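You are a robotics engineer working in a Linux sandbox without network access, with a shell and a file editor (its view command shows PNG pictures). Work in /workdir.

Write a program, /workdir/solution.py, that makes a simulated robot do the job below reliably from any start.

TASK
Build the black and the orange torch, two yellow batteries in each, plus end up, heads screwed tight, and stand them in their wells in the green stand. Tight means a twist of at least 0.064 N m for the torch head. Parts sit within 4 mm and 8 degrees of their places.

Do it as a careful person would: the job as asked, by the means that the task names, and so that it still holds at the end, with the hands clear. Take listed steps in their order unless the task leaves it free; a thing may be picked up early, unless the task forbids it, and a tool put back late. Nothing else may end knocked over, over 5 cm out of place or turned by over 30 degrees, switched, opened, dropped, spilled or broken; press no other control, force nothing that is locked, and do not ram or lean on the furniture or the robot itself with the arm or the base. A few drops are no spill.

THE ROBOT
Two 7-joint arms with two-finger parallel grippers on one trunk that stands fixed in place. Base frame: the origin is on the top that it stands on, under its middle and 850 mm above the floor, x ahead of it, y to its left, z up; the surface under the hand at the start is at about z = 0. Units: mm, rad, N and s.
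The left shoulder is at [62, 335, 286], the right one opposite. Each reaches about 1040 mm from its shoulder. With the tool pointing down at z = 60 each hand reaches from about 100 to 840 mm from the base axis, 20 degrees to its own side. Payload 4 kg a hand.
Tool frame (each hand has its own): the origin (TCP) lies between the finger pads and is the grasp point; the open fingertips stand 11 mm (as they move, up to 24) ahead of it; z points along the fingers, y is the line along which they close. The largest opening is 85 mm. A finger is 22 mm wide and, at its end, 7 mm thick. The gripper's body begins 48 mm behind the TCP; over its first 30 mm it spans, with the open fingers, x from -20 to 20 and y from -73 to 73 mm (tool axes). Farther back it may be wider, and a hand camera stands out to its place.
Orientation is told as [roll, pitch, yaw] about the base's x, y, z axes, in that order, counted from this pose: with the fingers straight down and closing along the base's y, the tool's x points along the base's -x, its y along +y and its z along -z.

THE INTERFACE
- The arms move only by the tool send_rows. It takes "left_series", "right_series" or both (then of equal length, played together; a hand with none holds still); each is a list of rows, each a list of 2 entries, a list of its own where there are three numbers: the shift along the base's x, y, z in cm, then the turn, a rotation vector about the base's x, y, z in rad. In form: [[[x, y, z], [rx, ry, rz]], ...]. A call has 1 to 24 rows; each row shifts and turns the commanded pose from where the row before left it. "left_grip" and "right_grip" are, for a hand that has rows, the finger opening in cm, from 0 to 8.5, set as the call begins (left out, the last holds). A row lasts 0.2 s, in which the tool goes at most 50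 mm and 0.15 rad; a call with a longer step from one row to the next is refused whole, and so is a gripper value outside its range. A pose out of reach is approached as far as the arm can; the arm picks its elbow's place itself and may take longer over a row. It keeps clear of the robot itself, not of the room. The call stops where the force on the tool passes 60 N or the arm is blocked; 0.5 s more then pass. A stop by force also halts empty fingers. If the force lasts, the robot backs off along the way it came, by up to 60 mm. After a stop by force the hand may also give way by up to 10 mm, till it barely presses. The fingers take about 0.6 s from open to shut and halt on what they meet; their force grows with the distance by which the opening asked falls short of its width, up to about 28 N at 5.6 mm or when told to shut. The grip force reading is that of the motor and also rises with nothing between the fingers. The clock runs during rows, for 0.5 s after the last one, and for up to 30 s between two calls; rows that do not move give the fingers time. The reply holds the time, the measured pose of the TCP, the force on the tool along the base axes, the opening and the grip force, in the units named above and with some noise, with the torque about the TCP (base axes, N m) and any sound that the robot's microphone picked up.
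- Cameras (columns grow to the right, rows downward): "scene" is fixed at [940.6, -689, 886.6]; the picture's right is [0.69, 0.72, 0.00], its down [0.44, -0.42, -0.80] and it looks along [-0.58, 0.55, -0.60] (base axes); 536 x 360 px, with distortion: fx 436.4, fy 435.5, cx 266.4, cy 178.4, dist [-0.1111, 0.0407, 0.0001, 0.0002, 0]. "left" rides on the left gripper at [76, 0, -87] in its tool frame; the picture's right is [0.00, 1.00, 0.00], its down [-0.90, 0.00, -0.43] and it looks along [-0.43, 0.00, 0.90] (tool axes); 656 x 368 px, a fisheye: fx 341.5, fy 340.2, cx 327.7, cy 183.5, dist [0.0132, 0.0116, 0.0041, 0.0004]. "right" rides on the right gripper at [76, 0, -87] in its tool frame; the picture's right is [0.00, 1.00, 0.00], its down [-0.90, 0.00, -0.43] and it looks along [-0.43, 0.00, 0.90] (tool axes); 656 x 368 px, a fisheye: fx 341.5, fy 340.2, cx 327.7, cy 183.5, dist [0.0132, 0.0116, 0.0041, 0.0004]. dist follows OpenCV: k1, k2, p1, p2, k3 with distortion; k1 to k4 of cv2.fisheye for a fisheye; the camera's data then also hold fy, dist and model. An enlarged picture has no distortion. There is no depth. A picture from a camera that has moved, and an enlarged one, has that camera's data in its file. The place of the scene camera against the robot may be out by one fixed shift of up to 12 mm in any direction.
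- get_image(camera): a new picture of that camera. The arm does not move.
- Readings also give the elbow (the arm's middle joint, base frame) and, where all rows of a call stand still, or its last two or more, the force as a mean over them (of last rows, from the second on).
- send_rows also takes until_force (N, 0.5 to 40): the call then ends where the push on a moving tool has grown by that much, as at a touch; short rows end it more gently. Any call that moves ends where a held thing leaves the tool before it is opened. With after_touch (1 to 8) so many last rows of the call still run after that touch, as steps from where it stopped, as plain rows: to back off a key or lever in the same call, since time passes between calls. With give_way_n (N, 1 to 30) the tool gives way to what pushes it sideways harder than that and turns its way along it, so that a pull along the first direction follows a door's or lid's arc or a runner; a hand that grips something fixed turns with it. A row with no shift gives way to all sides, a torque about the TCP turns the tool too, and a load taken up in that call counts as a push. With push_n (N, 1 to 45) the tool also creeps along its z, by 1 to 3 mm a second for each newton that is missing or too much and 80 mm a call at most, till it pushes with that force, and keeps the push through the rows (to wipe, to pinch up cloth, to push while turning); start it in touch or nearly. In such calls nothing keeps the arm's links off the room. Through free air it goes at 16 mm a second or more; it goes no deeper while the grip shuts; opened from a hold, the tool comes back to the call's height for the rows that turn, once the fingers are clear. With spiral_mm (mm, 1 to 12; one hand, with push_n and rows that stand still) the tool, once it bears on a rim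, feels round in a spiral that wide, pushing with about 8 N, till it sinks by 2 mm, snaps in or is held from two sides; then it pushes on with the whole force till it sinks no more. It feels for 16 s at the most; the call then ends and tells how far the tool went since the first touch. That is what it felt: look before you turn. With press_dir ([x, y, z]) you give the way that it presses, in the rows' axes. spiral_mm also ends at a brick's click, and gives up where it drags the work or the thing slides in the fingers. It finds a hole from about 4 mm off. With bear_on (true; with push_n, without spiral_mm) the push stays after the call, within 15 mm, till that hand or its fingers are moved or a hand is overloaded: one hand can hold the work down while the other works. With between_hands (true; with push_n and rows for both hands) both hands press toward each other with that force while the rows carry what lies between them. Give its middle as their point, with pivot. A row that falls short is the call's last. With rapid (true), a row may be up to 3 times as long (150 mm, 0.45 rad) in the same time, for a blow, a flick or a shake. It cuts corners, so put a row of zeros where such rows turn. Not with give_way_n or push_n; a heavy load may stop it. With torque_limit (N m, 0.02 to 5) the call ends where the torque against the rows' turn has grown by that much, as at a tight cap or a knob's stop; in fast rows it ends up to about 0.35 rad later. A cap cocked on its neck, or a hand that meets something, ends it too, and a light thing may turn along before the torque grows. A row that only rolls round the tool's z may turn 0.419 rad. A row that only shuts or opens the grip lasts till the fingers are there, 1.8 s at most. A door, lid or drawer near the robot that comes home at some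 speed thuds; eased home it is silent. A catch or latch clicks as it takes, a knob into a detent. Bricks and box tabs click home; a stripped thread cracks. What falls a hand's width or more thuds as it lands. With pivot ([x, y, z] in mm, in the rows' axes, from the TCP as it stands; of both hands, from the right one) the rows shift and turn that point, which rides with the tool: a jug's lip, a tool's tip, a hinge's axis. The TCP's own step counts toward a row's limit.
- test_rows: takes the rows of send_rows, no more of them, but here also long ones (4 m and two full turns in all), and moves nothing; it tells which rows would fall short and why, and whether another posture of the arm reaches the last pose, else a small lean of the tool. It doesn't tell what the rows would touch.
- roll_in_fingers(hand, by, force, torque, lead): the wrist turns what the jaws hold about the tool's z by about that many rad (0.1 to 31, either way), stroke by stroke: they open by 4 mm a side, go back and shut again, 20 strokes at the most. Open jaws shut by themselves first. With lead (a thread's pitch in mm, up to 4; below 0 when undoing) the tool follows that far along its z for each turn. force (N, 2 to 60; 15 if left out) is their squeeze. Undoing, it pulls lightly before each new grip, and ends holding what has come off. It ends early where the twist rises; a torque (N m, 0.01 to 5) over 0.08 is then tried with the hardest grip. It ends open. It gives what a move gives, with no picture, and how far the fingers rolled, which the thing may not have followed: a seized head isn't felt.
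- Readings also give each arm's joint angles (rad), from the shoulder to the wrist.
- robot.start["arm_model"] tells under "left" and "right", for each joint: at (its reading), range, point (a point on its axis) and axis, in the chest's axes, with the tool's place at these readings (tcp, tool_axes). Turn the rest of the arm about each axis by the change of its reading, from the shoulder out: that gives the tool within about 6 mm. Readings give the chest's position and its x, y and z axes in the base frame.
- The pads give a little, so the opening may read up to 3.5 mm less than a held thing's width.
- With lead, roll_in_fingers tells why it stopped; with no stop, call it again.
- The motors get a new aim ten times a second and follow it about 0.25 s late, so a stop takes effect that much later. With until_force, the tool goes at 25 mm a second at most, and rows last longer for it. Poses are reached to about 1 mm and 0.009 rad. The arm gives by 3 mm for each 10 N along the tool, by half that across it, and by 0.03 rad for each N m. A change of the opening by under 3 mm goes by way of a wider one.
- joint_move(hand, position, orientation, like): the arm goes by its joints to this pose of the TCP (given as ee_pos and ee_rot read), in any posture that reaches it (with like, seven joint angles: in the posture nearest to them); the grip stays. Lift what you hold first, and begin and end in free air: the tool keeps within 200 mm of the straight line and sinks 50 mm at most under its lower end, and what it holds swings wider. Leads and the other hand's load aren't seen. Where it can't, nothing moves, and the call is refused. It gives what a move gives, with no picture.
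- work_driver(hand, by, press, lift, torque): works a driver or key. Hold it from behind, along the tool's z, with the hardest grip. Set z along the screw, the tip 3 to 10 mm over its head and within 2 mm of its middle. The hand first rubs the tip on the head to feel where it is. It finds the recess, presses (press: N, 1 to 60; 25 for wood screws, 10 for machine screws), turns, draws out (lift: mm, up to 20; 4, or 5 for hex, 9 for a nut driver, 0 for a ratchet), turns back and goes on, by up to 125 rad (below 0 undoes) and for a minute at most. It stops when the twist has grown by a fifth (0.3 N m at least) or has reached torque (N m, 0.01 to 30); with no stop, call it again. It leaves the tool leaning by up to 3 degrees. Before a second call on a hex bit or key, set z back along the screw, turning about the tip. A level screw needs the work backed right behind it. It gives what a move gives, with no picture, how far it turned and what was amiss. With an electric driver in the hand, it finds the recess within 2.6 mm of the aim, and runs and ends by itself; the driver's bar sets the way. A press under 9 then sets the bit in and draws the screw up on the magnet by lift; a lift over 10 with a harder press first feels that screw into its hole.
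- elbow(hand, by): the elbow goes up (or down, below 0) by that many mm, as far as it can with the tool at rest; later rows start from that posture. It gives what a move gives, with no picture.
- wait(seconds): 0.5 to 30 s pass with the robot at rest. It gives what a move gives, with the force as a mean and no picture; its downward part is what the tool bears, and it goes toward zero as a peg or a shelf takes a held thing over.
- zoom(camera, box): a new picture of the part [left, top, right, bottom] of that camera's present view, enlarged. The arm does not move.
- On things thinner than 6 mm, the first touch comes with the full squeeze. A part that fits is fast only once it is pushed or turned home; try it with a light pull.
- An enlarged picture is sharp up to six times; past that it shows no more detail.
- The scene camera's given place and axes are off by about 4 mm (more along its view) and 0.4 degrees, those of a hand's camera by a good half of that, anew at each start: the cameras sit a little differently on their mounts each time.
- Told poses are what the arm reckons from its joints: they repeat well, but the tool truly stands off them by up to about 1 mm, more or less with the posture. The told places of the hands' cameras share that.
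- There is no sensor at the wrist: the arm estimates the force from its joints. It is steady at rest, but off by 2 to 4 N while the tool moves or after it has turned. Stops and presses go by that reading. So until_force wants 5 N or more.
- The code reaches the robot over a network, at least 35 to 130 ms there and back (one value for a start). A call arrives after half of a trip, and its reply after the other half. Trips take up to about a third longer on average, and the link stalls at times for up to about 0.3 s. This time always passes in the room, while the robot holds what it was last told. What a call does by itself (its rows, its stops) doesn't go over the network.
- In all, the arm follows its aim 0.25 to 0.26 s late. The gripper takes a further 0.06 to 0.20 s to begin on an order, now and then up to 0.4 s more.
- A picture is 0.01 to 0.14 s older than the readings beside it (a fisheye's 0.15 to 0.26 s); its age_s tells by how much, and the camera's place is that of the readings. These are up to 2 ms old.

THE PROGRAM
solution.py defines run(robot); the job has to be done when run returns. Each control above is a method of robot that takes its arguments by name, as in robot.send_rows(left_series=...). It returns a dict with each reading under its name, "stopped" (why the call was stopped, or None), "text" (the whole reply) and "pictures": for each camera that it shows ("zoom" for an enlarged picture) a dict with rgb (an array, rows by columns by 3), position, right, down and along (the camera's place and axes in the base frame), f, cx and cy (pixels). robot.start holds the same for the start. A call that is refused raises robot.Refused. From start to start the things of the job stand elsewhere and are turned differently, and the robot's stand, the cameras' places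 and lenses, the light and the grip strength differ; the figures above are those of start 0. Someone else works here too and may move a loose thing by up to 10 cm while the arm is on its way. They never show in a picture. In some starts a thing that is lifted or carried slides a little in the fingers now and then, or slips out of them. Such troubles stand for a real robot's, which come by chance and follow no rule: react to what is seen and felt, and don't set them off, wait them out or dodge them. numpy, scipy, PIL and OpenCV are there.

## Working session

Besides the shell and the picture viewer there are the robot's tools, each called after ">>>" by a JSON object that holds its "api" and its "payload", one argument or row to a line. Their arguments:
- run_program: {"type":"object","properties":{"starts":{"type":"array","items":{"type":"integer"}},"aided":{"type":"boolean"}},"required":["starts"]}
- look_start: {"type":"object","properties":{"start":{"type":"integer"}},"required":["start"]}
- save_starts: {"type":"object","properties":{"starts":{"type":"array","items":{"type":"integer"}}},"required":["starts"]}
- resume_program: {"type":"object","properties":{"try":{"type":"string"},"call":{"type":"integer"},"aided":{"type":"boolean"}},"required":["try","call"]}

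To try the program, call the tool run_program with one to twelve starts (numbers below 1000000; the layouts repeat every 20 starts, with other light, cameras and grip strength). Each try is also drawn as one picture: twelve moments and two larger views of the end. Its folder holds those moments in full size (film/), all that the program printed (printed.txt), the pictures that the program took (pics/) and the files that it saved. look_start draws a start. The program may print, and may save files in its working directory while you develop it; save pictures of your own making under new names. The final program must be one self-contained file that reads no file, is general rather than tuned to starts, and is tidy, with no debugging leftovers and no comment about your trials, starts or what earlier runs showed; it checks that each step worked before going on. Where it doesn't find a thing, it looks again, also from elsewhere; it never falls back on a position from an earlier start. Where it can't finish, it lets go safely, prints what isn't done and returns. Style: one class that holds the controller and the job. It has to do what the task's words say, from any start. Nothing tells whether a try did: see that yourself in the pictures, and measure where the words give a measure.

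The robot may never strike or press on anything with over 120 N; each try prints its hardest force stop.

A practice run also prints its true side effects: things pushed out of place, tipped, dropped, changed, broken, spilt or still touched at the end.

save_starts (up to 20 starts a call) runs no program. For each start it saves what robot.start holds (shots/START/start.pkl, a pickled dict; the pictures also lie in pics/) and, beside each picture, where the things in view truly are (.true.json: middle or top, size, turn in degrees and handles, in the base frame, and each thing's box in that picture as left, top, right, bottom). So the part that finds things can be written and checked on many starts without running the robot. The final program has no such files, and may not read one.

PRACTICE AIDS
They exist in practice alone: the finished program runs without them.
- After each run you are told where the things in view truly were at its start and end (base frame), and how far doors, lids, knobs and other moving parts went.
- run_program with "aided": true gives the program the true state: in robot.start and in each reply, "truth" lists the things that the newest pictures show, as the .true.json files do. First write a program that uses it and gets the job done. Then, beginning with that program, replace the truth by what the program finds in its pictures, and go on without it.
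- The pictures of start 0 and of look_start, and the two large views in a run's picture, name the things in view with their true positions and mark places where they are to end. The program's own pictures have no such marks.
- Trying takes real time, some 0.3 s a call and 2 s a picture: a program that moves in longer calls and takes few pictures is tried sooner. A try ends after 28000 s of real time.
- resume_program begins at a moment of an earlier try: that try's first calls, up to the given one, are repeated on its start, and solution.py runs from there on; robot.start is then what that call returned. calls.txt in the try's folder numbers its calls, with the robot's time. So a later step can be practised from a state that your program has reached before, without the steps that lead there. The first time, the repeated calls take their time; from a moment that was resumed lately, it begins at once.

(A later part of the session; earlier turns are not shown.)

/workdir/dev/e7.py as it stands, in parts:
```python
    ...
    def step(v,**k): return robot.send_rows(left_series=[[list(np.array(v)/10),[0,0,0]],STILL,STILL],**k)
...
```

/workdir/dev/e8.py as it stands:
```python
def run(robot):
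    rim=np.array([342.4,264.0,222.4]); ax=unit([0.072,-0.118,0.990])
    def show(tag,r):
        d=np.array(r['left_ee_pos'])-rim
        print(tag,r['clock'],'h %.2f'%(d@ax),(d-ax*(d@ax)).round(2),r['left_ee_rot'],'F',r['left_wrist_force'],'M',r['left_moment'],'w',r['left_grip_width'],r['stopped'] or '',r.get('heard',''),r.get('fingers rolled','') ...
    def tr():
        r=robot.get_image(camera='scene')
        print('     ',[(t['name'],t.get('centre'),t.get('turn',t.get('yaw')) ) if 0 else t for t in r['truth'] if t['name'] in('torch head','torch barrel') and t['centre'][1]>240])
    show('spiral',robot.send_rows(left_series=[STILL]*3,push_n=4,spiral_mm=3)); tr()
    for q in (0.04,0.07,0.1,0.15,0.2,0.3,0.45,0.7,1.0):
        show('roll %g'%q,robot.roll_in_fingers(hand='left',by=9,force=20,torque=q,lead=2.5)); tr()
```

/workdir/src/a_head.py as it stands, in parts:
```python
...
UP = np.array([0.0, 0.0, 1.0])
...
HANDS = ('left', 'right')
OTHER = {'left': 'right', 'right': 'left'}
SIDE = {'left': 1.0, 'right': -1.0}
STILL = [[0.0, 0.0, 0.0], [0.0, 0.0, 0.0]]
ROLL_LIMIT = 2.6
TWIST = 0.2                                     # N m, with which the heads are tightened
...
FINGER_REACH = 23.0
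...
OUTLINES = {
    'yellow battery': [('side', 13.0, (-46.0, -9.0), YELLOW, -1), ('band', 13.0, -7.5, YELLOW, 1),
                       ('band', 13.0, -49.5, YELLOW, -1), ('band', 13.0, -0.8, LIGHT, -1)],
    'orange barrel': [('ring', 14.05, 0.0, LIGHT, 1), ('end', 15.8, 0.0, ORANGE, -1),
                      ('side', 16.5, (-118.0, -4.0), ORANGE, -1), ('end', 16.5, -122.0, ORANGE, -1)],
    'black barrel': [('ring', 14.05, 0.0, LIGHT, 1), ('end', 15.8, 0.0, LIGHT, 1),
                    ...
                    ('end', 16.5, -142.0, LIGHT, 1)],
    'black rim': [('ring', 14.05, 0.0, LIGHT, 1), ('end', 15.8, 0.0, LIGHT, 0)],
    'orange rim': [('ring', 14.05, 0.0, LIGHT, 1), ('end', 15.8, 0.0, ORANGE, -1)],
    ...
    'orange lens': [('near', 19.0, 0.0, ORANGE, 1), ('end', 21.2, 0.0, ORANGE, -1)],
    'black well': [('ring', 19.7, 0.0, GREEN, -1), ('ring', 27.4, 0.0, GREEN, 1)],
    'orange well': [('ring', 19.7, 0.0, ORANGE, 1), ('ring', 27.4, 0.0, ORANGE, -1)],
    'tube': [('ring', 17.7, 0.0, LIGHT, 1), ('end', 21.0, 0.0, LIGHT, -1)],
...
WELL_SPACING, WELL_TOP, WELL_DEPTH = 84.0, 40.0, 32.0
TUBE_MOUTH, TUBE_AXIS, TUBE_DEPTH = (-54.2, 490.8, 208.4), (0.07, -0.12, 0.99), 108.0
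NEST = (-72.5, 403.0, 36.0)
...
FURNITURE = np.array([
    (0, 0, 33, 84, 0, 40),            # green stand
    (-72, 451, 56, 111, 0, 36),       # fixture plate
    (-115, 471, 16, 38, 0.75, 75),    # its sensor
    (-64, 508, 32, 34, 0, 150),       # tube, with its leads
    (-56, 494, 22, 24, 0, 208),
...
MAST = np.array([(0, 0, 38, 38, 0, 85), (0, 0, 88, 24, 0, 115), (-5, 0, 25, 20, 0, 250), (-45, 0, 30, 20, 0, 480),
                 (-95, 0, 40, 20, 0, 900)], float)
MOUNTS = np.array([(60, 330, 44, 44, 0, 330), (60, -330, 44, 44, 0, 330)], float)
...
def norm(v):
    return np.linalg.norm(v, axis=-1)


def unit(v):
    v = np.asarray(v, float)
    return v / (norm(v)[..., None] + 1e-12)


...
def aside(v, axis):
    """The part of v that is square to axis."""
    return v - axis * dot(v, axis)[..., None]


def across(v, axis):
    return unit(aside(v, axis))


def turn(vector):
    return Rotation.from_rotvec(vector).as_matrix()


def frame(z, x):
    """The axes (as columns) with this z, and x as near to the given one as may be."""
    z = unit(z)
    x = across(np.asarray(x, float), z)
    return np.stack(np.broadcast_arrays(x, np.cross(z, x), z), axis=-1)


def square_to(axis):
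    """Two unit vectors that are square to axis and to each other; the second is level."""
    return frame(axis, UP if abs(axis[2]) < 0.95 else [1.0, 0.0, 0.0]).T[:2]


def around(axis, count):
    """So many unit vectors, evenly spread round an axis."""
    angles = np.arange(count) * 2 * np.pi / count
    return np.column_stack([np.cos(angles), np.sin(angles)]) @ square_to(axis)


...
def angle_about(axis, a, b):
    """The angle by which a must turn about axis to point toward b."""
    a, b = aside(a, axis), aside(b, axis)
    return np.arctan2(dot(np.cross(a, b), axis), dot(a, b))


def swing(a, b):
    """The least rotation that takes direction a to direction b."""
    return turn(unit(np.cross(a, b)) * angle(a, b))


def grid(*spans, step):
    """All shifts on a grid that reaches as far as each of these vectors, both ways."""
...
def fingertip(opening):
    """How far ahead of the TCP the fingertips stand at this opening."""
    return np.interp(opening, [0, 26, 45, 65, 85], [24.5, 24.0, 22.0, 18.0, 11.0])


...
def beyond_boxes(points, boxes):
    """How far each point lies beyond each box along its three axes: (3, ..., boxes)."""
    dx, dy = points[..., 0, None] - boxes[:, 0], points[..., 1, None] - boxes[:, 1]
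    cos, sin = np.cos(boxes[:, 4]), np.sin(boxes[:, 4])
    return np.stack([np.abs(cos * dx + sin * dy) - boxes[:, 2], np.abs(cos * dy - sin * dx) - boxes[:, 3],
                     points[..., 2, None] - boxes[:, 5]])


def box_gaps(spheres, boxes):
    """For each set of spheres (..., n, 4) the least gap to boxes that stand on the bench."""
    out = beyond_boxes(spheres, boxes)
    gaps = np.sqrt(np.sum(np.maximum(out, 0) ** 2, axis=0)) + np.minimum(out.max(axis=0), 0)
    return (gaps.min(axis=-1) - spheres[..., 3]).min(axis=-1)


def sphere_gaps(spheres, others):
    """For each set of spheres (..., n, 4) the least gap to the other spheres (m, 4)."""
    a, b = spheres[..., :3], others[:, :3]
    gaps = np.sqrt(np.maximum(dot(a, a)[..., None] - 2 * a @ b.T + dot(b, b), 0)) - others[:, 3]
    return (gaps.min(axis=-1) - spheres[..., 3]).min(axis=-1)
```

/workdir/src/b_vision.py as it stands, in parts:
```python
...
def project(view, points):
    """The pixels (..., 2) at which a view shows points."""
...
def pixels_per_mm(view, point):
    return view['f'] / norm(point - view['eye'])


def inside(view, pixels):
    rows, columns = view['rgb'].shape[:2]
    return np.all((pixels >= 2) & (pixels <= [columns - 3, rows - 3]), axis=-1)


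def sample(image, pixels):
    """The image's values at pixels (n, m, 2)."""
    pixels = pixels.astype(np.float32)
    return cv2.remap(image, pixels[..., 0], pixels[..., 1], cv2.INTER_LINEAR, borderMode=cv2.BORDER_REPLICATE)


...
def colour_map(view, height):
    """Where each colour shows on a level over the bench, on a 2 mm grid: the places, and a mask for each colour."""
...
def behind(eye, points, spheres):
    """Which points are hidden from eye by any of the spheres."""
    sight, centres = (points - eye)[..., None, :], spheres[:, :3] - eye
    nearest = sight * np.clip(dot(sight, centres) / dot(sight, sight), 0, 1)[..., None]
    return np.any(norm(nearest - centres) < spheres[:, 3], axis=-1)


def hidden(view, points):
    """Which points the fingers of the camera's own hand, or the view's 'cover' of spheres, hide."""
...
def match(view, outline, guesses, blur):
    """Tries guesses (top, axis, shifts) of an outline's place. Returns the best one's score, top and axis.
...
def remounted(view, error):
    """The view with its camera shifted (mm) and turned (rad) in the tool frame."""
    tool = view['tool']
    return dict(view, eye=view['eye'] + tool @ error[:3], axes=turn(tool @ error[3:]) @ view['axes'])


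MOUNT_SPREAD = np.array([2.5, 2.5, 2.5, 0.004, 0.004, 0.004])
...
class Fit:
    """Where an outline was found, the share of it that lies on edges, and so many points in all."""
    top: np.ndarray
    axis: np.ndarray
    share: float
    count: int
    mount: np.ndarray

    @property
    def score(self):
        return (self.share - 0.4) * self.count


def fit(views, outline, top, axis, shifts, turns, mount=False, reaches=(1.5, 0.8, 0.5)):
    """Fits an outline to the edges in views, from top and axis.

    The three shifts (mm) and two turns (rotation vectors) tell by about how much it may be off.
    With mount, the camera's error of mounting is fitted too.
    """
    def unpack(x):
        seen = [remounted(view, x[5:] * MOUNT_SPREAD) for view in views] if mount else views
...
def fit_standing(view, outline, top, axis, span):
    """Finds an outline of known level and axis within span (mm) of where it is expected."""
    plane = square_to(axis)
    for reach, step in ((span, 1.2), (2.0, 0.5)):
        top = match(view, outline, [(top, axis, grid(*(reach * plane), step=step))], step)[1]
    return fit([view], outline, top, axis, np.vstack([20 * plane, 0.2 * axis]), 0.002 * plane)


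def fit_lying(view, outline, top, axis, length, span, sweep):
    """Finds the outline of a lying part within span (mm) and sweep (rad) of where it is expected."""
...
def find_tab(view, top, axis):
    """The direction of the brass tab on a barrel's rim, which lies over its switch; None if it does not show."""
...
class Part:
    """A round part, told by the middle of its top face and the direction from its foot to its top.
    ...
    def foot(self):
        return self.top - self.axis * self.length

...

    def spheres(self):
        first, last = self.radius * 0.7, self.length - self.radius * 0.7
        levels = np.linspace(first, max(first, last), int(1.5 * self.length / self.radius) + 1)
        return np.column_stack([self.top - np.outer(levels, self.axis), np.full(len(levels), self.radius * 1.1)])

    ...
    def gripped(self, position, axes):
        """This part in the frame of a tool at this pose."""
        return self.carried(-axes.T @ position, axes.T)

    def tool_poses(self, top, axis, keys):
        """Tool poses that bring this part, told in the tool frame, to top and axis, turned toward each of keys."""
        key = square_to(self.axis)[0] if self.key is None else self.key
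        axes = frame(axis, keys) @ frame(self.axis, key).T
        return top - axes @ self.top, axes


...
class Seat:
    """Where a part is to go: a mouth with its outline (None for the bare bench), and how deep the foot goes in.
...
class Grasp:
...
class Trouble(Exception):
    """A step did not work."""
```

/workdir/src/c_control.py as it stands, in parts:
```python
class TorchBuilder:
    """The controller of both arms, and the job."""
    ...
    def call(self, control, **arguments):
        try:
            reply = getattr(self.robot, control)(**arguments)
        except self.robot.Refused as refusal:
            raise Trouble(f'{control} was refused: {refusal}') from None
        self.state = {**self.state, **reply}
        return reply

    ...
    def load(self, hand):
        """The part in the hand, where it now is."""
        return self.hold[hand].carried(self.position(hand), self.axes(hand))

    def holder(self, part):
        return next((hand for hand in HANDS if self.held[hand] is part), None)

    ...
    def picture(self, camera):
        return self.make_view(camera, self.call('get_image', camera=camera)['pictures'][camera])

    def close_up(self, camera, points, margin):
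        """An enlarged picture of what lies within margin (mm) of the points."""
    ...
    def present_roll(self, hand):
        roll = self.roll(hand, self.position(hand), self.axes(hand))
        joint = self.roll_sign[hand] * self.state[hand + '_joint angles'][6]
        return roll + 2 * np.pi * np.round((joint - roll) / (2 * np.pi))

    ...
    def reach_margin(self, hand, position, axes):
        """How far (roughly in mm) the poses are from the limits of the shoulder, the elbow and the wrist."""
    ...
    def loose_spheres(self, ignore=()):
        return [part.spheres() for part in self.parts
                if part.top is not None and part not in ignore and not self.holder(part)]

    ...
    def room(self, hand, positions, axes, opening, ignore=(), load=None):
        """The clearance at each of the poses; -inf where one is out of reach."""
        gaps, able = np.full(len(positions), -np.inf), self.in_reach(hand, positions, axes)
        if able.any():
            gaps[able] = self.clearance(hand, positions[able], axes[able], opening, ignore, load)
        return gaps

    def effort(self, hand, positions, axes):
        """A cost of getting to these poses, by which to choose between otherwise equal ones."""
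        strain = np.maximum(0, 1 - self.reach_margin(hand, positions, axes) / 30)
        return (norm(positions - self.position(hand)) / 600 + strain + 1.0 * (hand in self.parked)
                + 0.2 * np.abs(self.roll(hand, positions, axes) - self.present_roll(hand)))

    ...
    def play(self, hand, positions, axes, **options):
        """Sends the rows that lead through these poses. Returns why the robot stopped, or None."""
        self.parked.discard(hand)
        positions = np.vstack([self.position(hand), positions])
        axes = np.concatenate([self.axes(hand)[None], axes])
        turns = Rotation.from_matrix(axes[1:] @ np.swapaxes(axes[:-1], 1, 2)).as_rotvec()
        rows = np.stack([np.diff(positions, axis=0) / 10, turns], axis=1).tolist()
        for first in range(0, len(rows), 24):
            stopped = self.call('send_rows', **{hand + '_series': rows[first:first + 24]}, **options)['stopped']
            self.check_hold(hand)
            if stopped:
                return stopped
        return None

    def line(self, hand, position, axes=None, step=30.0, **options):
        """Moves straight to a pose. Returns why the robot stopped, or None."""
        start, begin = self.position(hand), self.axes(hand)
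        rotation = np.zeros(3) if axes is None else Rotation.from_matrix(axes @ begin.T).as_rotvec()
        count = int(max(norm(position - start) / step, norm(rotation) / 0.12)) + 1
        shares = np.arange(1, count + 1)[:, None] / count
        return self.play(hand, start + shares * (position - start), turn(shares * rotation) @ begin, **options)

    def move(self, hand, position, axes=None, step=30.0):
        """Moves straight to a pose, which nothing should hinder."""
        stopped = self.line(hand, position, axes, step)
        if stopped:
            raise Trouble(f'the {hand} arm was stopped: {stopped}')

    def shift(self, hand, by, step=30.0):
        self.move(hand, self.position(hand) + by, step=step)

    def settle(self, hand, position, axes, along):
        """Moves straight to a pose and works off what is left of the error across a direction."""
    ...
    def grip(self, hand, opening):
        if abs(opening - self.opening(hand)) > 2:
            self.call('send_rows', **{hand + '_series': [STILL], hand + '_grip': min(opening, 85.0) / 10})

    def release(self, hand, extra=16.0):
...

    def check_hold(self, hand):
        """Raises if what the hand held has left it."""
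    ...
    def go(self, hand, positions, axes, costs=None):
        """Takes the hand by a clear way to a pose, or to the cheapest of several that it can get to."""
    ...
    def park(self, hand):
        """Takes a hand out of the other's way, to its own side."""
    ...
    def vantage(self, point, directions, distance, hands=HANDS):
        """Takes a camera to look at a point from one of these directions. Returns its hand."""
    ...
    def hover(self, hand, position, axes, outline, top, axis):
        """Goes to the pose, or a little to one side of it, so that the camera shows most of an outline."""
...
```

```bash
cd /workdir && cat > src/d_find.py <<'EOF'
    # Finding things

    def find_stand(self):
        """Finds the green stand and from it the bench's furniture. The hands keep high and near the robot."""
        for x in (290.0, 220.0, 150.0):
            for hand in HANDS:
                self.move(hand, self.position(hand) * [0, 1, 1] + [x, 0, 0])
            for camera in ('right', 'left', 'scene'):
                wells = self.spot_wells(camera)
                if wells is not None:
                    return self.lay_out(*wells)
        raise Trouble('the green stand is not to be seen')

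    def spot_wells(self, camera):
        """The middles of the orange and the black well, or None if this camera does not show them."""
        places, masks = colour_map(self.picture(camera), WELL_TOP)
        radius = 2 * np.hypot(*np.mgrid[-20:21, -20:21])
        ring, disc = (np.abs(radius - 23.5) < 4).astype(float), (radius < 40).astype(float)
        rings = (cv2.filter2D(masks['orange'].astype(float), -1, 2 * ring / ring.sum() - 2 * disc / disc.sum())
                 + cv2.filter2D(masks['green'].astype(float), -1, disc / disc.sum()))
        peak = np.unravel_index(np.argmax(rings), rings.shape)
        directions = around(UP, 90)
        cells = np.array(peak)[::-1] + np.linspace(15, 60, 30)[:, None, None] * directions[:, 1::-1]
        toward = directions[np.argmax(np.convolve(np.tile(sample(masks['green'].astype(np.float32), cells).sum(axis=0), 3),
                                                  np.hanning(15), 'same')[90:180])]
        guesses = places[peak] + np.outer([0, WELL_SPACING], toward)
        view = self.close_up(camera, guesses, 50)
        orange, black = (fit_standing(view, OUTLINES[name], guess, UP, 20)
                         for name, guess in zip(('orange well', 'black well'), guesses))
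        if min(orange.share, black.share) < 0.5 or abs(norm(black.top - orange.top) - WELL_SPACING) > 4:
            return None
        return orange.top, black.top

    def lay_out(self, orange, black):
        """Places the bench's furniture from its two wells."""
        origin, yaw = (orange + black) * [0.5, 0.5, 0], angle_about(UP, np.array([0.0, 1.0, 0.0]), black - orange)
        axes = turn(yaw * UP)
        boxes = FURNITURE + [0, 0, 0, 0, yaw, 0]
        boxes[:, :2] = origin[:2] + boxes[:, :2] @ axes[:2, :2].T
        self.boxes = np.vstack([MAST, boxes])
        self.wells = {colour: Seat(colour + ' well', top, UP, WELL_DEPTH, True)
                      for colour, top in (('orange', orange), ('black', black))}
        self.tube = Seat('tube', origin + axes @ TUBE_MOUTH, axes @ unit(TUBE_AXIS), 122 - FINGER_REACH - 4, False)
        self.nest = origin + axes @ NEST

    def calibrate(self, hand, name, top, axis):
        """Works out how the hand's camera sits, from views all round an outline of known level.

        Returns the outline's fit and the views.
        """
        outline, views, tops = OUTLINES[name], [], []
        self.park(OTHER[hand])
        way = 1 if self.present_roll(hand) < 0 else -1
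        for roll, height in ((-2.3, 120), (-1.9, 50), (-0.5, 50), (0.9, 50), (1.3, 120)):
            rises, rolls = (values.ravel() for values in np.meshgrid(np.arange(0.0, 100, 20), [0, -0.25, 0.25]))
            positions = top + np.outer(height + rises, axis)
            axes = self.rolled(hand, positions, 0 * positions - axis, way * roll + rolls)
            clear = self.room(hand, positions, axes, self.opening(hand)) > 12
            if clear.any():
                self.go(hand, positions, axes, np.where(clear, rises / 20 + 2 * np.abs(rolls), np.inf))
                view = self.close_up(hand, top, 36)
                found = fit_standing(view, outline, top, axis, 16)
                if found.share > 0.4:
                    views.append(view)
                    tops.append(top := found.top)
        if len(views) < 3:
            raise Trouble(f'the {name} is not to be seen')

        def misses(x):
            seen = [(project(remounted(view, x[3:] * MOUNT_SPREAD), top + x[:3]) - project(view, found))
                    / (0.15 * pixels_per_mm(view, found)) for view, found in zip(views, tops)]
            return np.concatenate(seen + [x[3:], [x[:3] @ axis / 0.3]])

        x = least_squares(misses, np.zeros(9)).x
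        views = [remounted(view, x[3:] * MOUNT_SPREAD) for view in views]
        found = fit(views, outline, top + x[:3], axis, np.vstack([20 * square_to(axis), 0.3 * axis]),
                    0.005 * square_to(axis), mount=True)
        self.camera[hand] = remounted(dict(self.camera[hand], tool=np.eye(3)), x[3:] * MOUNT_SPREAD + found.mount)
        return found, [remounted(view, found.mount) for view in views]

    def support(self, point):
        """The level of the bench, or of the furniture, under a point."""
        under = beyond_boxes(point, self.boxes)[:2].max(axis=0) < 0
        level = self.boxes[under, 5].max(initial=0)
        return level if level > 20 else 0.0

    def lookouts(self, near):
        """Yields cameras in turn, each from another place: first those that show a point, then all over the bench."""
        yield from (hand for hand in HANDS if hand not in self.parked)
        middle = self.wells['black'].top * [0, 0.5, 0]
        spots = [middle + [x, y, 0] for x in (170, 450) for y in (-60, 220)]
        looks = [(spot, 0 if spot[0] < 300 else 2) for spot in spots] + [(spot, side) for side in (1, 3) for spot in spots]
        if near is not None:
            looks = [(near * [1, 1, 0], side) for side in (2, 0, 1, 3)] + looks
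        for index, (spot, side) in enumerate(looks):
            bearings = side * np.pi / 2 + np.array([0, -0.4, 0.4])
            directions = unit(np.column_stack([np.cos(bearings), np.sin(bearings), np.full(3, 1.7)]))
            try:
                yield self.vantage(spot, directions, 440)
            except Trouble:
                continue
            if index % 4 == 3:
                yield 'scene'

    def search(self, wanted):
        """Looks from one place after another until the parts are found."""
        refused, near = [], wanted[0].near
        for camera in self.lookouts(near):
            view = self.picture(camera)
            places, masks = colour_map(view, 25.0)
            for colour in sorted({part.colour for part in wanted}):
                missing = [part for part in wanted if part.colour == colour]
                if colour == 'black' and near is not None and inside(view, project(view, near * [1, 1, 0])):
                    self.recognise(camera, near * [1, 1, 0] + 45 * UP, missing, 110)
                tries = 0
                for spot in self.patches(places, masks[colour], near):
                    missing = [part for part in missing if part.top is None]
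                    if not missing or tries == 8:
                        break
                    if not self.explained(view, spot, colour) and sum(norm(spot - other) < 20 for other in refused) < 2:
                        tries += 1
                        if not self.recognise(camera, spot, missing, 16):
                            refused.append(spot)
            wanted = [part for part in wanted if part.top is None]
            if not wanted:
                return
        raise Trouble('not to be found: ' + ', '.join(map(str, wanted)))

    @staticmethod
    def patches(places, mask, near):
        """The middles of the patches in a mask, the likeliest first."""
        cover = cv2.GaussianBlur(mask.astype(np.float32), (0, 0), 3.0)
        rank = np.where(cover > 0.45, cv2.GaussianBlur(cover, (0, 0), 3.0), -np.inf)
        if near is not None:
            rank -= norm(places - near) / 1500
        for _ in range(150):
            peak = np.unravel_index(np.argmax(rank), rank.shape)
            if not np.isfinite(rank[peak]):
                return
            yield places[peak]
            rank[max(peak[0] - 13, 0):peak[0] + 14, max(peak[1] - 13, 0):peak[1] + 14] = -np.inf

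    def explained(self, view, spot, colour):
        """Whether what shows at a spot is a known part, the furniture or the robot."""
        rises = np.arange(0.0, 430, 6)
        sight = spot + np.outer((rises + 4 - spot[2]) / (view['eye'][2] - spot[2]), view['eye'] - spot)
        boxes = self.boxes[self.boxes[:, 5] > (20 if colour == 'black' else 38)]
        known = [spheres + [0, 0, 0, 5] for spheres in self.loose_spheres()]
        return (np.any(beyond_boxes(sight, boxes).max(axis=0) < 3) or hidden(view, spot[None])[0]
                or bool(known) and behind(view['eye'], sight[0], np.concatenate(known)))

    def recognise(self, camera, spot, candidates, span):
        """Looks closely at a spot and gives its place to the one of the candidate parts that is there, if any."""
        view = self.close_up(camera, spot, span + 0.7 * max(part.length for part in candidates) + 15)
        ray = (view['eye'] - spot) / (view['eye'] - spot)[2]
        kinds = {part.kind: part for part in candidates if part.top is None}.values()
        floors = sorted({0.0, 36.0 * (self.support(spot + 25 * ray) > 0 or span > 50)})
        results = []
        for axes in ([UP], [-UP], around(UP, 48)):
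            for part in kinds:
                for floor in floors:
                    found = self.try_poses(view, part, spot, ray, floor, axes, span)
                    middle = found.top - found.axis * part.length / 2
                    others = [other for other in self.parts if other.top is not None and not self.holder(other)]
                    if (found.share > 0.5 and abs(self.support(middle) - floor) < 5
                            and all(norm(other.middle - middle) > 20 for other in others)):
                        results.append((found, part))
            if any(found.share > 0.68 and found.count > 80 for found, _ in results):
                break
        if results:
            found, part = max(results, key=lambda result: result[0].score)
            part.top, part.axis, part.key, part.sunk = found.top, found.axis, None, 0.0
        return bool(results)

    @staticmethod
    def try_poses(view, part, spot, ray, floor, axes, span):
        """The best fit of a part that rests on a floor, along one of these axes, where the ray through spot meets it."""
        outline, lying, guesses = OUTLINES[str(part)], len(axes) > 1, []
        level = floor + (min(part.radius, 19.0) if part.kind == 'torch' else part.radius) if lying else floor + part.length / 2
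        for axis in axes:
            smear = (axis - ray * axis[2]) * part.length / 2 + [1e-3, 0, 0]
            shifts = grid(unit(smear) * max(norm(smear), span), span * np.cross(UP, unit(smear)), step=2.2)
            guesses.append((spot + ray * (level - spot[2]) + axis * part.length / 2, axis, shifts))
        if lying and span > 50:
            guesses = guesses[::4]
        _, top, axis = match(view, outline, guesses, 2.2)
        if lying:
            return fit_lying(view, outline, top, axis, part.length, 5, 0.15)
        return fit_standing(view, outline, top, axis, 5)

    def examine(self, hand, part):
        """Measures a part anew from close by; it is lost if it is not about where it was."""
        outline = part.outline
        view = self.close_up(hand, [part.top] if part.sunk else [part.top, part.foot], part.radius + 18)
        if part.lying:
            found = max((fit_lying(view, outline, top, axis, part.length, 14, 0.25)
                         for top, axis in ((part.top, part.axis), (part.foot, -part.axis))), key=lambda f: f.score)
        else:
            found = fit_standing(view, outline, part.top, part.axis, 16)
        if found.share < 0.45:
            part.near, part.top = part.middle, None
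            raise Trouble(f'the {part} is not where it was')
        part.top, part.axis = found.top, found.axis if part.lying else part.axis
        if part.kind == 'barrel':
            part.key = None if part.lying else find_tab(view, part.top, part.axis)

    def sits(self, part, seat, depth):
        """Looks whether the part sits in a seat, that deep."""
        top = seat.top + (part.length - depth) * seat.axis
        part.top, part.axis, part.sunk = top, seat.axis, depth
        self.examine(self.vantage(top, unit(seat.axis + 0.45 * around(seat.axis, 8)), 180), part)
        if norm(part.top - top) > 3.5:
            part.near, part.top = top, None
        return part.top is not None

    def count_batteries(self, barrel):
        """Looks down the bore: the higher the topmost battery's bright cap, the more of the bore it fills."""
        hand = self.vantage(barrel.top, barrel.axis[None], 170)
        view = self.close_up(hand, barrel.top, 26)
        found = fit_standing(view, barrel.outline, barrel.top, barrel.axis, 8)
        if found.share < 0.4:
            raise Trouble(f'the {barrel} is not to be seen')
        barrel.top = found.top
        directions, radii = around(barrel.axis, 48), np.arange(0.25, 14, 0.5)
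        white = np.median(sample(view['rgb'], project(view, (barrel.top - 14 * barrel.axis + 19.5 * directions)[None]))[..., 1:])
        bore = sample(view['rgb'], project(view, barrel.top + radii[:, None, None] * directions))[..., 1:].mean(axis=-1)
        filled = np.average(np.mean(bore > 0.55 * white, axis=1), weights=radii)
        return int(filled > 0.27) + int(filled > 0.66)

    def gauge(self, hand):
        """Measures how the part now sits in the hand. Returns whether that could be seen."""
        part, pivot, closing = self.load(hand), self.position(hand), self.axes(hand)[:, 1]
        view = self.close_up(hand, [part.top, part.foot], part.radius + 12)
        outline, side = OUTLINES[str(part)], np.cross(closing, part.axis)
        turns = np.array([0.03 * closing, 0.003 * side])
        found = fit([view], outline, part.top, part.axis, np.array([side, 0.2 * closing, 4 * part.axis]), turns,
                    reaches=(3.0, 1.5, 0.8, 0.5))
        if found.share < 0.7:
            shifts = grid(9 * side, 20 * part.axis, step=1.0)
            guesses = [(pivot + rotation @ (part.top - pivot), rotation @ part.axis, shifts)
                       for rotation in turn(grid(0.45 * closing, step=2 / part.length))]
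            _, top, axis = match(view, outline, guesses, 1.0)
            slid = fit([view], outline, top, axis, np.array([4 * side, 0.2 * closing, 4 * axis]), 2 * turns)
            found = slid if slid.share > found.share + 0.1 else found
        if found.share < 0.4:
            return False
        key = find_tab(view, found.top, found.axis) if part.kind == 'barrel' else None
        part = replace(part, top=found.top, axis=found.axis, key=part.key if key is None else key)
        self.hold[hand] = part.gripped(pivot, self.axes(hand))
        return True

EOF
cat > src/e_job.py <<'EOF'
    # Handling

    @staticmethod
    def grasp_poses(part, tilts):
        """Tool poses all round a part that grip it near its top, each with its tilt against the part's axis.

        With a tilt above zero the camera sees the part more from the side.
        """
        tilt, toward = np.repeat(tilts, 24)[:, None], np.tile(around(part.axis, 24), (len(tilts), 1))
        axes = frame(-part.axis * np.cos(tilt) - toward * np.sin(tilt), toward * np.cos(tilt) - part.axis * np.sin(tilt))
        tip = fingertip(2 * part.radius)
        positions = part.top - (FINGER_REACH - tip * np.cos(tilt) - 11 * np.abs(np.sin(tilt))) * part.axis
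        floor = min(part.top[2], part.foot[2]) - part.radius * norm(part.axis[:2])
        lowest = positions[:, 2] + tip * axes[:, 2, 2] - 11 * np.abs(axes[:, 2, 0])
        positions[:, 2] += np.maximum(floor + 2.5 - lowest, 0)
        fair = (axes[:, 2, 2] < -0.4) & (np.abs(axes[:, 2, 1]) < (0.1 if part.lying else 0.2))
        return positions[fair], axes[fair], tilt[fair, 0]

    def plan_grasp(self, part, seat, hands=HANDS, tilts=np.radians(np.arange(-90, 91, 15))):
        """The best grasp; if it may be, one with which the hand can take the part straight to the seat."""
        options = []
        reverse = replace(part, top=part.foot, axis=-part.axis)
        for hand in hands:
            for end in (part, reverse):
                positions, axes, tilt = self.grasp_poses(end, tilts)
                costs = np.minimum(np.abs(tilt) * 4, 5) + 3 * ((-1.1 < tilt) & (tilt < -0.4)) + 9 * (end is reverse)
                costs += self.effort(hand, positions, axes)
                for play in (20.0, 10.0):
                    opening = 2 * part.radius + play
                    gaps = [self.room(hand, positions + rise * part.way_out, axes, opening, [self.original(part)])
                            for rise in (0, 15, 70)]
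                    total = costs + (20 - play) / 5 + np.maximum(20 - np.minimum(gaps[1], gaps[2] - 10), 0) / 4
                    options += [(total[i], abs(tilt[i]), end is part, Grasp(hand, positions[i], axes[i], opening, True))
                                for i in np.flatnonzero(np.min(gaps, axis=0) > 0.5)]
        best, indirect = np.inf, None
        for cost, tilt, by_top, grasp in sorted(options, key=lambda option: option[0])[:400]:
            if cost > best:
                break
            hold = part.gripped(grasp.position, grasp.axes)
            if by_top and (seat is None or np.isfinite(self.seat_poses(grasp.hand, hold, seat)[2]).any()):
                return grasp
            if tilt < 1.1 and indirect is None:
                best, indirect = cost + 5 * by_top, replace(grasp, direct=False)
        if indirect is None:
            raise Trouble(f'no hand can grip the {part}')
        return indirect

    def original(self, part):
        return part

    def seat_poses(self, hand, hold, seat):
        """Tool poses that bring the held part's foot to the mouth of a seat, and their costs (inf: it can't be)."""
        keys = around(seat.axis, 24) if seat.key is None or hold.key is None else seat.key[None]
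        positions, axes = hold.tool_poses(seat.top + hold.length * seat.axis, seat.axis, keys)
        opening = 2 * hold.radius + 16
        things = [part for part in self.parts if part.top is not None and norm(part.top - seat.top) < 10]
        gaps = [self.room(hand, positions - depth * seat.axis, axes, opening, things) for depth in (seat.depth - 14, -40)]
        costs = self.effort(hand, positions, axes) + np.maximum(30 - gaps[1], 0) / 10
        return positions, axes, np.where(np.min(gaps, axis=0) > 6, costs, np.inf)

    def approach(self, part, seat, **limits):
        """Sets the open fingers of a fitting hand about a part. Returns the hand."""
        if part.top is None:
            self.search([part])
        grasp = self.plan_grasp(part, seat, **limits)
        hand = grasp.hand
        self.park(OTHER[hand])
        self.grip(hand, grasp.opening)
        self.hover(hand, grasp.position + 70 * part.way_out, grasp.axes, part.outline, part.top, part.axis)
        self.examine(hand, part)
        grasp = self.plan_grasp(part, seat, hands=[hand], **limits)
        above = grasp.position + (2 * part.radius + 8 if part.lying else FINGER_REACH + 9) * part.way_out
        self.grip(hand, grasp.opening)
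        self.go(hand, above, grasp.axes)
        self.settle(hand, above, grasp.axes, part.way_out)
        for _ in range(2):
            if not self.line(hand, grasp.position, grasp.axes, step=4, until_force=7):
                return hand
        if norm(self.position(hand) - grasp.position) > 3:
            self.move(hand, above + 20 * part.way_out)
            raise Trouble(f'the {hand} hand met something beside the {part}')
        return hand

    def take(self, hand, part, pose):
        """Shuts the fingers on a part at this pose. Returns whether they hold it."""
        self.grip(hand, 0)
        if not -6 < self.opening(hand) - 2 * part.radius < 3:
            self.grip(hand, 2 * part.radius + 20)
            return False
        hold = pose.gripped(self.position(hand), self.axes(hand))
        self.held[hand], self.hold[hand] = part, replace(hold, top=hold.top * [1, 0, 1], axis=unit(hold.axis * [1, 0, 1]))
        return True

    def pick(self, part, seat):
        hand = self.approach(part, seat)
        held = self.take(hand, part, part)
        self.shift(hand, (part.sunk + 35) * part.way_out, step=12)
        if not held:
            raise Trouble(f'the {hand} hand missed the {part}')

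    def meeting(self, giver):
        """Poses of both hands at which the part that one holds by its foot can pass to the other."""
        taker, hold = OTHER[giver], self.hold[giver]
        tops = np.array([[x, y, z] for x in (260.0, 320, 380) for y in (-70, 0, 70) for z in (190, 260, 330)])
        directions = unit([[x, SIDE[taker], z] for x in (-0.6, -0.3, 0, 0.3, 0.6) for z in (-0.5, 0, 0.5)])
        poses = [(*hold.tool_poses(top, axis, around(axis, 12)), np.tile(top, (12, 1)), np.tile(axis, (12, 1)))
                 for top in tops for axis in directions]
        positions, axes, tops, directions = (np.concatenate(column * 2) for column in zip(*poses))
        taking = frame(-directions, axes[:, :, 1] * np.repeat([1, -1], len(axes) // 2)[:, None])
        stops = [(giver, positions, axes), (giver, positions - 80 * axes[:, :, 2], axes), (taker, tops, taking),
                 (taker, tops + 90 * directions, taking)]
        ease = np.min([np.minimum(self.reach_margin(*stop), 100 * (ROLL_LIMIT - np.abs(self.roll(*stop))))
                       for stop in stops], axis=0)
        best = np.argsort(tops[:, 2] / 30 - np.minimum(ease, 35))[:200]
        gaps = np.min([self.room(hand, p[best], a[best], 65) for hand, p, a in stops], axis=0)
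        if gaps.max() < 15:
            raise Trouble('the hands cannot meet')
        index = best[np.argmax(gaps >= min(30, gaps.max()))]
        return positions[index], axes[index], taking[index]

    def hand_over(self, giver):
        """Passes a part that is held by its foot to the other hand, which takes it by its top."""
        taker, part = OTHER[giver], self.held[giver]
        position, axes, taking = self.meeting(giver)
        self.park(taker)
        self.go(giver, position, axes)
        self.grip(taker, 2 * part.radius + 22)
        pose = self.load(giver)
        self.go(taker, pose.top + 170 * pose.axis, taking)
        try:
            self.move(taker, pose.top + 65 * pose.axis, taking)
            self.check_hold(giver)
            view = self.close_up(taker, pose.top, pose.radius + 22)
            plane = square_to(pose.axis)
            top = match(view, pose.outline, [(pose.top, pose.axis, grid(*(16 * plane), step=1.2))], 1.2)[1]
            found = fit([view], pose.outline, top, pose.axis, np.vstack([20 * plane, 3 * pose.axis]), 0.06 * plane,
                        reaches=(2.5, 1.5, 0.8, 0.5))
            if found.share < 0.45:
                raise Trouble(f'the {part} does not show in the {giver} hand')
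            pose = replace(pose, top=found.top, axis=found.axis)
            taking = frame(-pose.axis, taking[:, 0])
            goal = pose.top - (FINGER_REACH - fingertip(2 * part.radius)) * pose.axis
            self.settle(taker, goal + 32 * pose.axis, taking, pose.axis)
            self.line(taker, goal, taking, step=4, until_force=7)
            self.check_hold(giver)
            if norm(self.position(taker) - goal) > 4 or not self.take(taker, part, pose):
                raise Trouble(f'the {taker} hand missed the {part}')
        except Trouble:
            self.shift(taker, -110 * self.axes(taker)[:, 2])
            raise
        self.release(giver, 22)
        self.shift(giver, -80 * self.axes(giver)[:, 2])
        self.park(giver)

    def depth(self, hand, seat):
        """How deep the foot of the held part is in a seat."""
        return (seat.top - self.load(hand).foot) @ seat.axis

    def lower(self, hand, seat, depth):
        """Lowers the held part gently along a seat's axis, until it is that deep or bears. Returns how deep it is."""
        for _ in range(3):
            before = self.depth(hand, seat)
            if not self.line(hand, self.position(hand) - (depth - before) * seat.axis, step=2, until_force=5):
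                break
            if self.depth(hand, seat) < before + 1.5 or self.depth(hand, seat) > seat.depth - 2:
                break
        return self.depth(hand, seat)

    def feel_in(self, hand, seat):
        """Feels round on the rim of a seat, pushing lightly, until the held part sinks in."""
        self.call('send_rows', **{hand + '_series': [STILL] * 3}, push_n=4, spiral_mm=4, press_dir=(-seat.axis).tolist())
        self.check_hold(hand)

    def align(self, hand, seat, height):
        """Sets the held part in line with a seat, its foot that high over the mouth."""
        hold = self.hold[hand]
        axes = swing(self.load(hand).axis, seat.axis) @ self.axes(hand)
        if seat.key is not None:
            axes = turn(seat.axis * angle_about(seat.axis, axes @ hold.key, seat.key)) @ axes
        mouth = seat.top - axes @ hold.foot
        self.go(hand, mouth + 28 * seat.axis, axes)
        self.settle(hand, mouth + height * seat.axis, axes, seat.axis)

    def insert(self, hand, seat):
        """Puts the held part into a seat and lets it go."""
        part = self.held[hand]
        self.park(OTHER[hand])
        positions, axes, costs = self.seat_poses(hand, self.hold[hand], seat)
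        best = np.argmin(costs)
        self.hover(hand, positions[best] + 38 * seat.axis, axes[best], OUTLINES[seat.outline], seat.top, seat.axis)
        if not self.gauge(hand) or (seat.key is not None and self.hold[hand].key is None):
            raise Trouble(f'it does not show how the {part} sits in the hand')
        view = dict(self.close_up(hand, seat.top, 36), cover=self.load(hand).spheres())
        found = fit_standing(view, OUTLINES[seat.outline], seat.top, seat.axis, 7)
        if found.share < 0.4:
            raise Trouble(f'the {seat.outline} is not to be seen')
        seat.top = found.top
        self.align(hand, seat, 6)
        if self.lower(hand, seat, 5) < 3:
            self.feel_in(hand, seat)
        depth = self.depth(hand, seat)
        if 3 <= depth < seat.depth - 1:
            depth = self.lower(hand, seat, seat.depth + 3 * seat.firm)
        if depth < (seat.depth - 2.5 if seat.firm else 0.75 * seat.depth):
            self.shift(hand, (depth + 30) * seat.axis, step=12)
            raise Trouble(f'the {part} did not go into the {seat.outline}')
        self.release(hand)
        self.shift(hand, 45 * seat.axis, step=20)

    def set_down(self, hand, seat=None):
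        """Stands the held part on a free spot of the bench from which a hand can take it straight to the seat."""
        part = self.held[hand]
        spots = grid([240, 0, 0], [0, 330, 0], step=30) + [330, 30, 0]
        probes = np.concatenate([spots, np.zeros((len(spots), 1))], axis=1)[:, None]
        free = np.minimum(box_gaps(probes, np.vstack([self.boxes, MOUNTS])), sphere_gaps(probes, np.concatenate(self.loose_spheres())))
        away = norm(aside(spots - self.position(hand), UP))
        if seat:
            away += norm(aside(spots - seat.top, UP))
        for index in np.argsort(away / 8 - np.minimum(free, 75))[:80]:
            place = Seat(None, spots[index], UP, 0.0, True)
            positions, axes, costs = self.seat_poses(hand, self.hold[hand], place)
            standing = Part(part.colour, part.kind, place.top + part.length * UP)
            try:
                if free[index] > 40 and np.isfinite(costs).any() and (not seat or self.plan_grasp(standing, seat).direct):
                    break
            except Trouble:
                continue
        else:
            raise Trouble(f'there is no room to set the {part} down')
        self.park(OTHER[hand])
        self.go(hand, positions + 38 * UP, axes, costs)
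        self.align(hand, place, 8 if self.gauge(hand) else 26)
        self.lower(hand, place, 4)
        standing = self.load(hand)
        part.top, part.axis, part.key, part.sunk = standing.foot * [1, 1, 0] + part.length * UP, UP, standing.key, 0.0
        self.release(hand, 20)
        self.shift(hand, 45 * UP, step=20)

    def bring(self, part, seat, seated):
        """Takes a part to a seat, turning it over or regripping it as needed, until seated() sees it there."""
        tries, in_doubt = 0, False
        for _ in range(20):
            hand = self.holder(part)
            try:
                if hand is None and in_doubt:
                    in_doubt = False
                    if seated():
                        return
                elif hand is None:
                    tries = 0
                    self.pick(part, seat)
                elif norm(self.hold[hand].foot) < norm(self.hold[hand].top):
                    self.hand_over(hand)
                elif tries < 2 and np.isfinite(self.seat_poses(hand, self.hold[hand], seat)[2]).any():
                    tries, in_doubt = tries + 1, True
                    self.insert(hand, seat)
                else:
                    in_doubt = False
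                    self.set_down(hand, seat)
            except Trouble as trouble:
                print(trouble)
        raise Trouble(f'the {part} could not be put into the {seat.outline}')

    # The job

    def survey(self):
        """Finds the furniture and the parts, and works out how the cameras sit."""
        self.find_stand()
        loose = [Part('yellow', 'battery') for _ in range(4)] + [Part('orange', 'barrel'), Part('orange', 'head')]
        barrel = Part('black', 'barrel', self.tube.top + (122 - TUBE_DEPTH) * self.tube.axis, self.tube.axis, sunk=TUBE_DEPTH)
        self.parts = loose + [barrel, Part('black', 'head', self.nest, -UP)]
        self.search(loose)
        self.wells['orange'].top = self.calibrate('right', 'orange well', self.wells['orange'].top, UP)[0].top
        found, views = self.calibrate('left', 'black rim', barrel.top, barrel.axis)
        barrel.top, barrel.axis = found.top, found.axis
        tabs = [tab for tab in (find_tab(view, found.top, found.axis) for view in views) if tab is not None]
        if not tabs:
            raise Trouble("the black barrel's switch is not to be seen")
        self.tube.top, self.tube.axis = found.top - (122 - TUBE_DEPTH) * found.axis, found.axis
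        self.tube.key = across(np.median(tabs, axis=0), found.axis)

    def part(self, colour, kind):
        return next(part for part in self.parts if (part.colour, part.kind) == (colour, kind))

    def mount_barrel(self, colour):
        barrel = self.part(colour, 'barrel')
        if not barrel.sunk:
            self.bring(barrel, self.tube, lambda: self.sits(barrel, self.tube, TUBE_DEPTH))

    def load_batteries(self, colour):
        barrel = self.part(colour, 'barrel')
        for count in (1, 2):
            batteries = [part for part in self.parts if part.kind == 'battery']
            battery = min(batteries, key=lambda part: np.inf if part.top is None else norm(part.top - barrel.top))

            def loaded():
                if self.count_batteries(barrel) == count:
                    return True
                battery.near, battery.top = barrel.top if battery.top is not None else battery.near, None
                return False

            self.bring(battery, Seat(colour + ' rim', barrel.top, barrel.axis, 50 - FINGER_REACH - 3, False), loaded)
            self.parts.remove(battery)

    def fit_head(self, colour):
        barrel, head = self.part(colour, 'barrel'), self.part(colour, 'head')
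        rim = Seat(colour + ' rim', barrel.top, barrel.axis, 7.4, True)
        self.bring(head, rim, lambda: self.sits(head, rim, rim.depth))
        self.parts.remove(barrel)
        self.screw(head, rim)
        head.kind, head.top, head.sunk = 'torch', aside(head.top - rim.top, rim.axis) + rim.top + 20 * rim.axis, TUBE_DEPTH

    def screw(self, head, rim):
        """Turns the head until the twist rises after the thread's full turn, and tries that twist once more."""
        hand = self.approach(head, None, tilts=np.zeros(1))
        turned = 0.0
        for _ in range(6):
            reply = self.call('roll_in_fingers', hand=hand, by=7.5, force=20, torque=TWIST, lead=2.6)
            rolled, rose = reply['fingers rolled'], 'twist' in str(reply['stopped'])
            turned += rolled
            if rose and turned > 4 and rolled < 0.3:
                self.shift(hand, 45 * head.axis, step=20)
                return
            if rose and turned <= 4:
                self.call('roll_in_fingers', hand=hand, by=-turned - 1, force=20, lead=-2.6)
                turned = 0.0
            if turned == 0 or not rose:
                self.grip(hand, 0)
                self.feel_in(hand, rim)
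        self.grip(hand, 2 * head.radius + 20)
        self.shift(hand, 45 * head.axis, step=20)
        raise Trouble(f'the {head} does not screw tight')

    def stand(self, colour):
        torch, well = self.part(colour, 'torch'), self.wells[colour]
        self.bring(torch, well, lambda: self.sits(torch, well, well.depth))

    def withdraw(self):
        """Sets down what a hand still holds, and takes both hands clear."""
        for hand in HANDS:
            try:
                if self.held[hand]:
                    self.set_down(hand)
            except Trouble as trouble:
                print(trouble)
        for hand in HANDS:
            try:
                self.park(hand)
            except Trouble as trouble:
                print(trouble)

    def work(self):
        steps = [('find the parts', self.survey, ())]
        for colour in ('black', 'orange'):
            steps += [(f'put the {colour} barrel in the tube', self.mount_barrel, (colour,)),
                      (f'load the {colour} barrel', self.load_batteries, (colour,)),
                      (f'screw on the {colour} head', self.fit_head, (colour,)),
                      (f'stand the {colour} torch in its well', self.stand, (colour,))]
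        try:
            while steps:
                steps[0][1](*steps[0][2])
                steps.pop(0)
            print('Both torches are built and stand in their wells.')
        except Trouble as trouble:
            print(f'Stopped: {trouble}. Not done: ' + '; '.join(step[0] for step in steps) + '.')
        self.withdraw()
EOF
cat > src/f_run.py <<'EOF'


def run(robot):
    TorchBuilder(robot).work()
EOF
python3 - <<'EOF'
p='/workdir/src/b_vision.py'; s=open(p).read()
s=s.replace("""    def spheres(self):
        first, last""","""    @property
    def way_out(self):
        return self.axis if self.sunk else UP

    @property
    def outline(self):
        \"\"\"What shows of the part: of one that sits in something, only its top.\"\"\"
        shown = {'barrel': 'rim'}.get(self.kind, 'lens') if self.sunk else self.kind
        return OUTLINES[f'{self.colour} {shown}']

    def spheres(self):
        first, last""")
open(p,'w').write(s)
p='/workdir/src/e_job.py'; s=open(p).read()
s=s.replace("[self.original(part)]","[part]").replace("""    def original(self, part):
        return part

""","")
open(p,'w').write(s)
EOF
cat > mk.sh <<'EOF'
cat src/a_head.py src/b_vision.py src/c_control.py src/d_find.py src/e_job.py > core.py
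cat core.py src/f_run.py > final.py
EOF
sh mk.sh; python3 -c "import core"; wc -l final.py; python3 --version
```

```text
1538 final.py
Python 3.13.15
```

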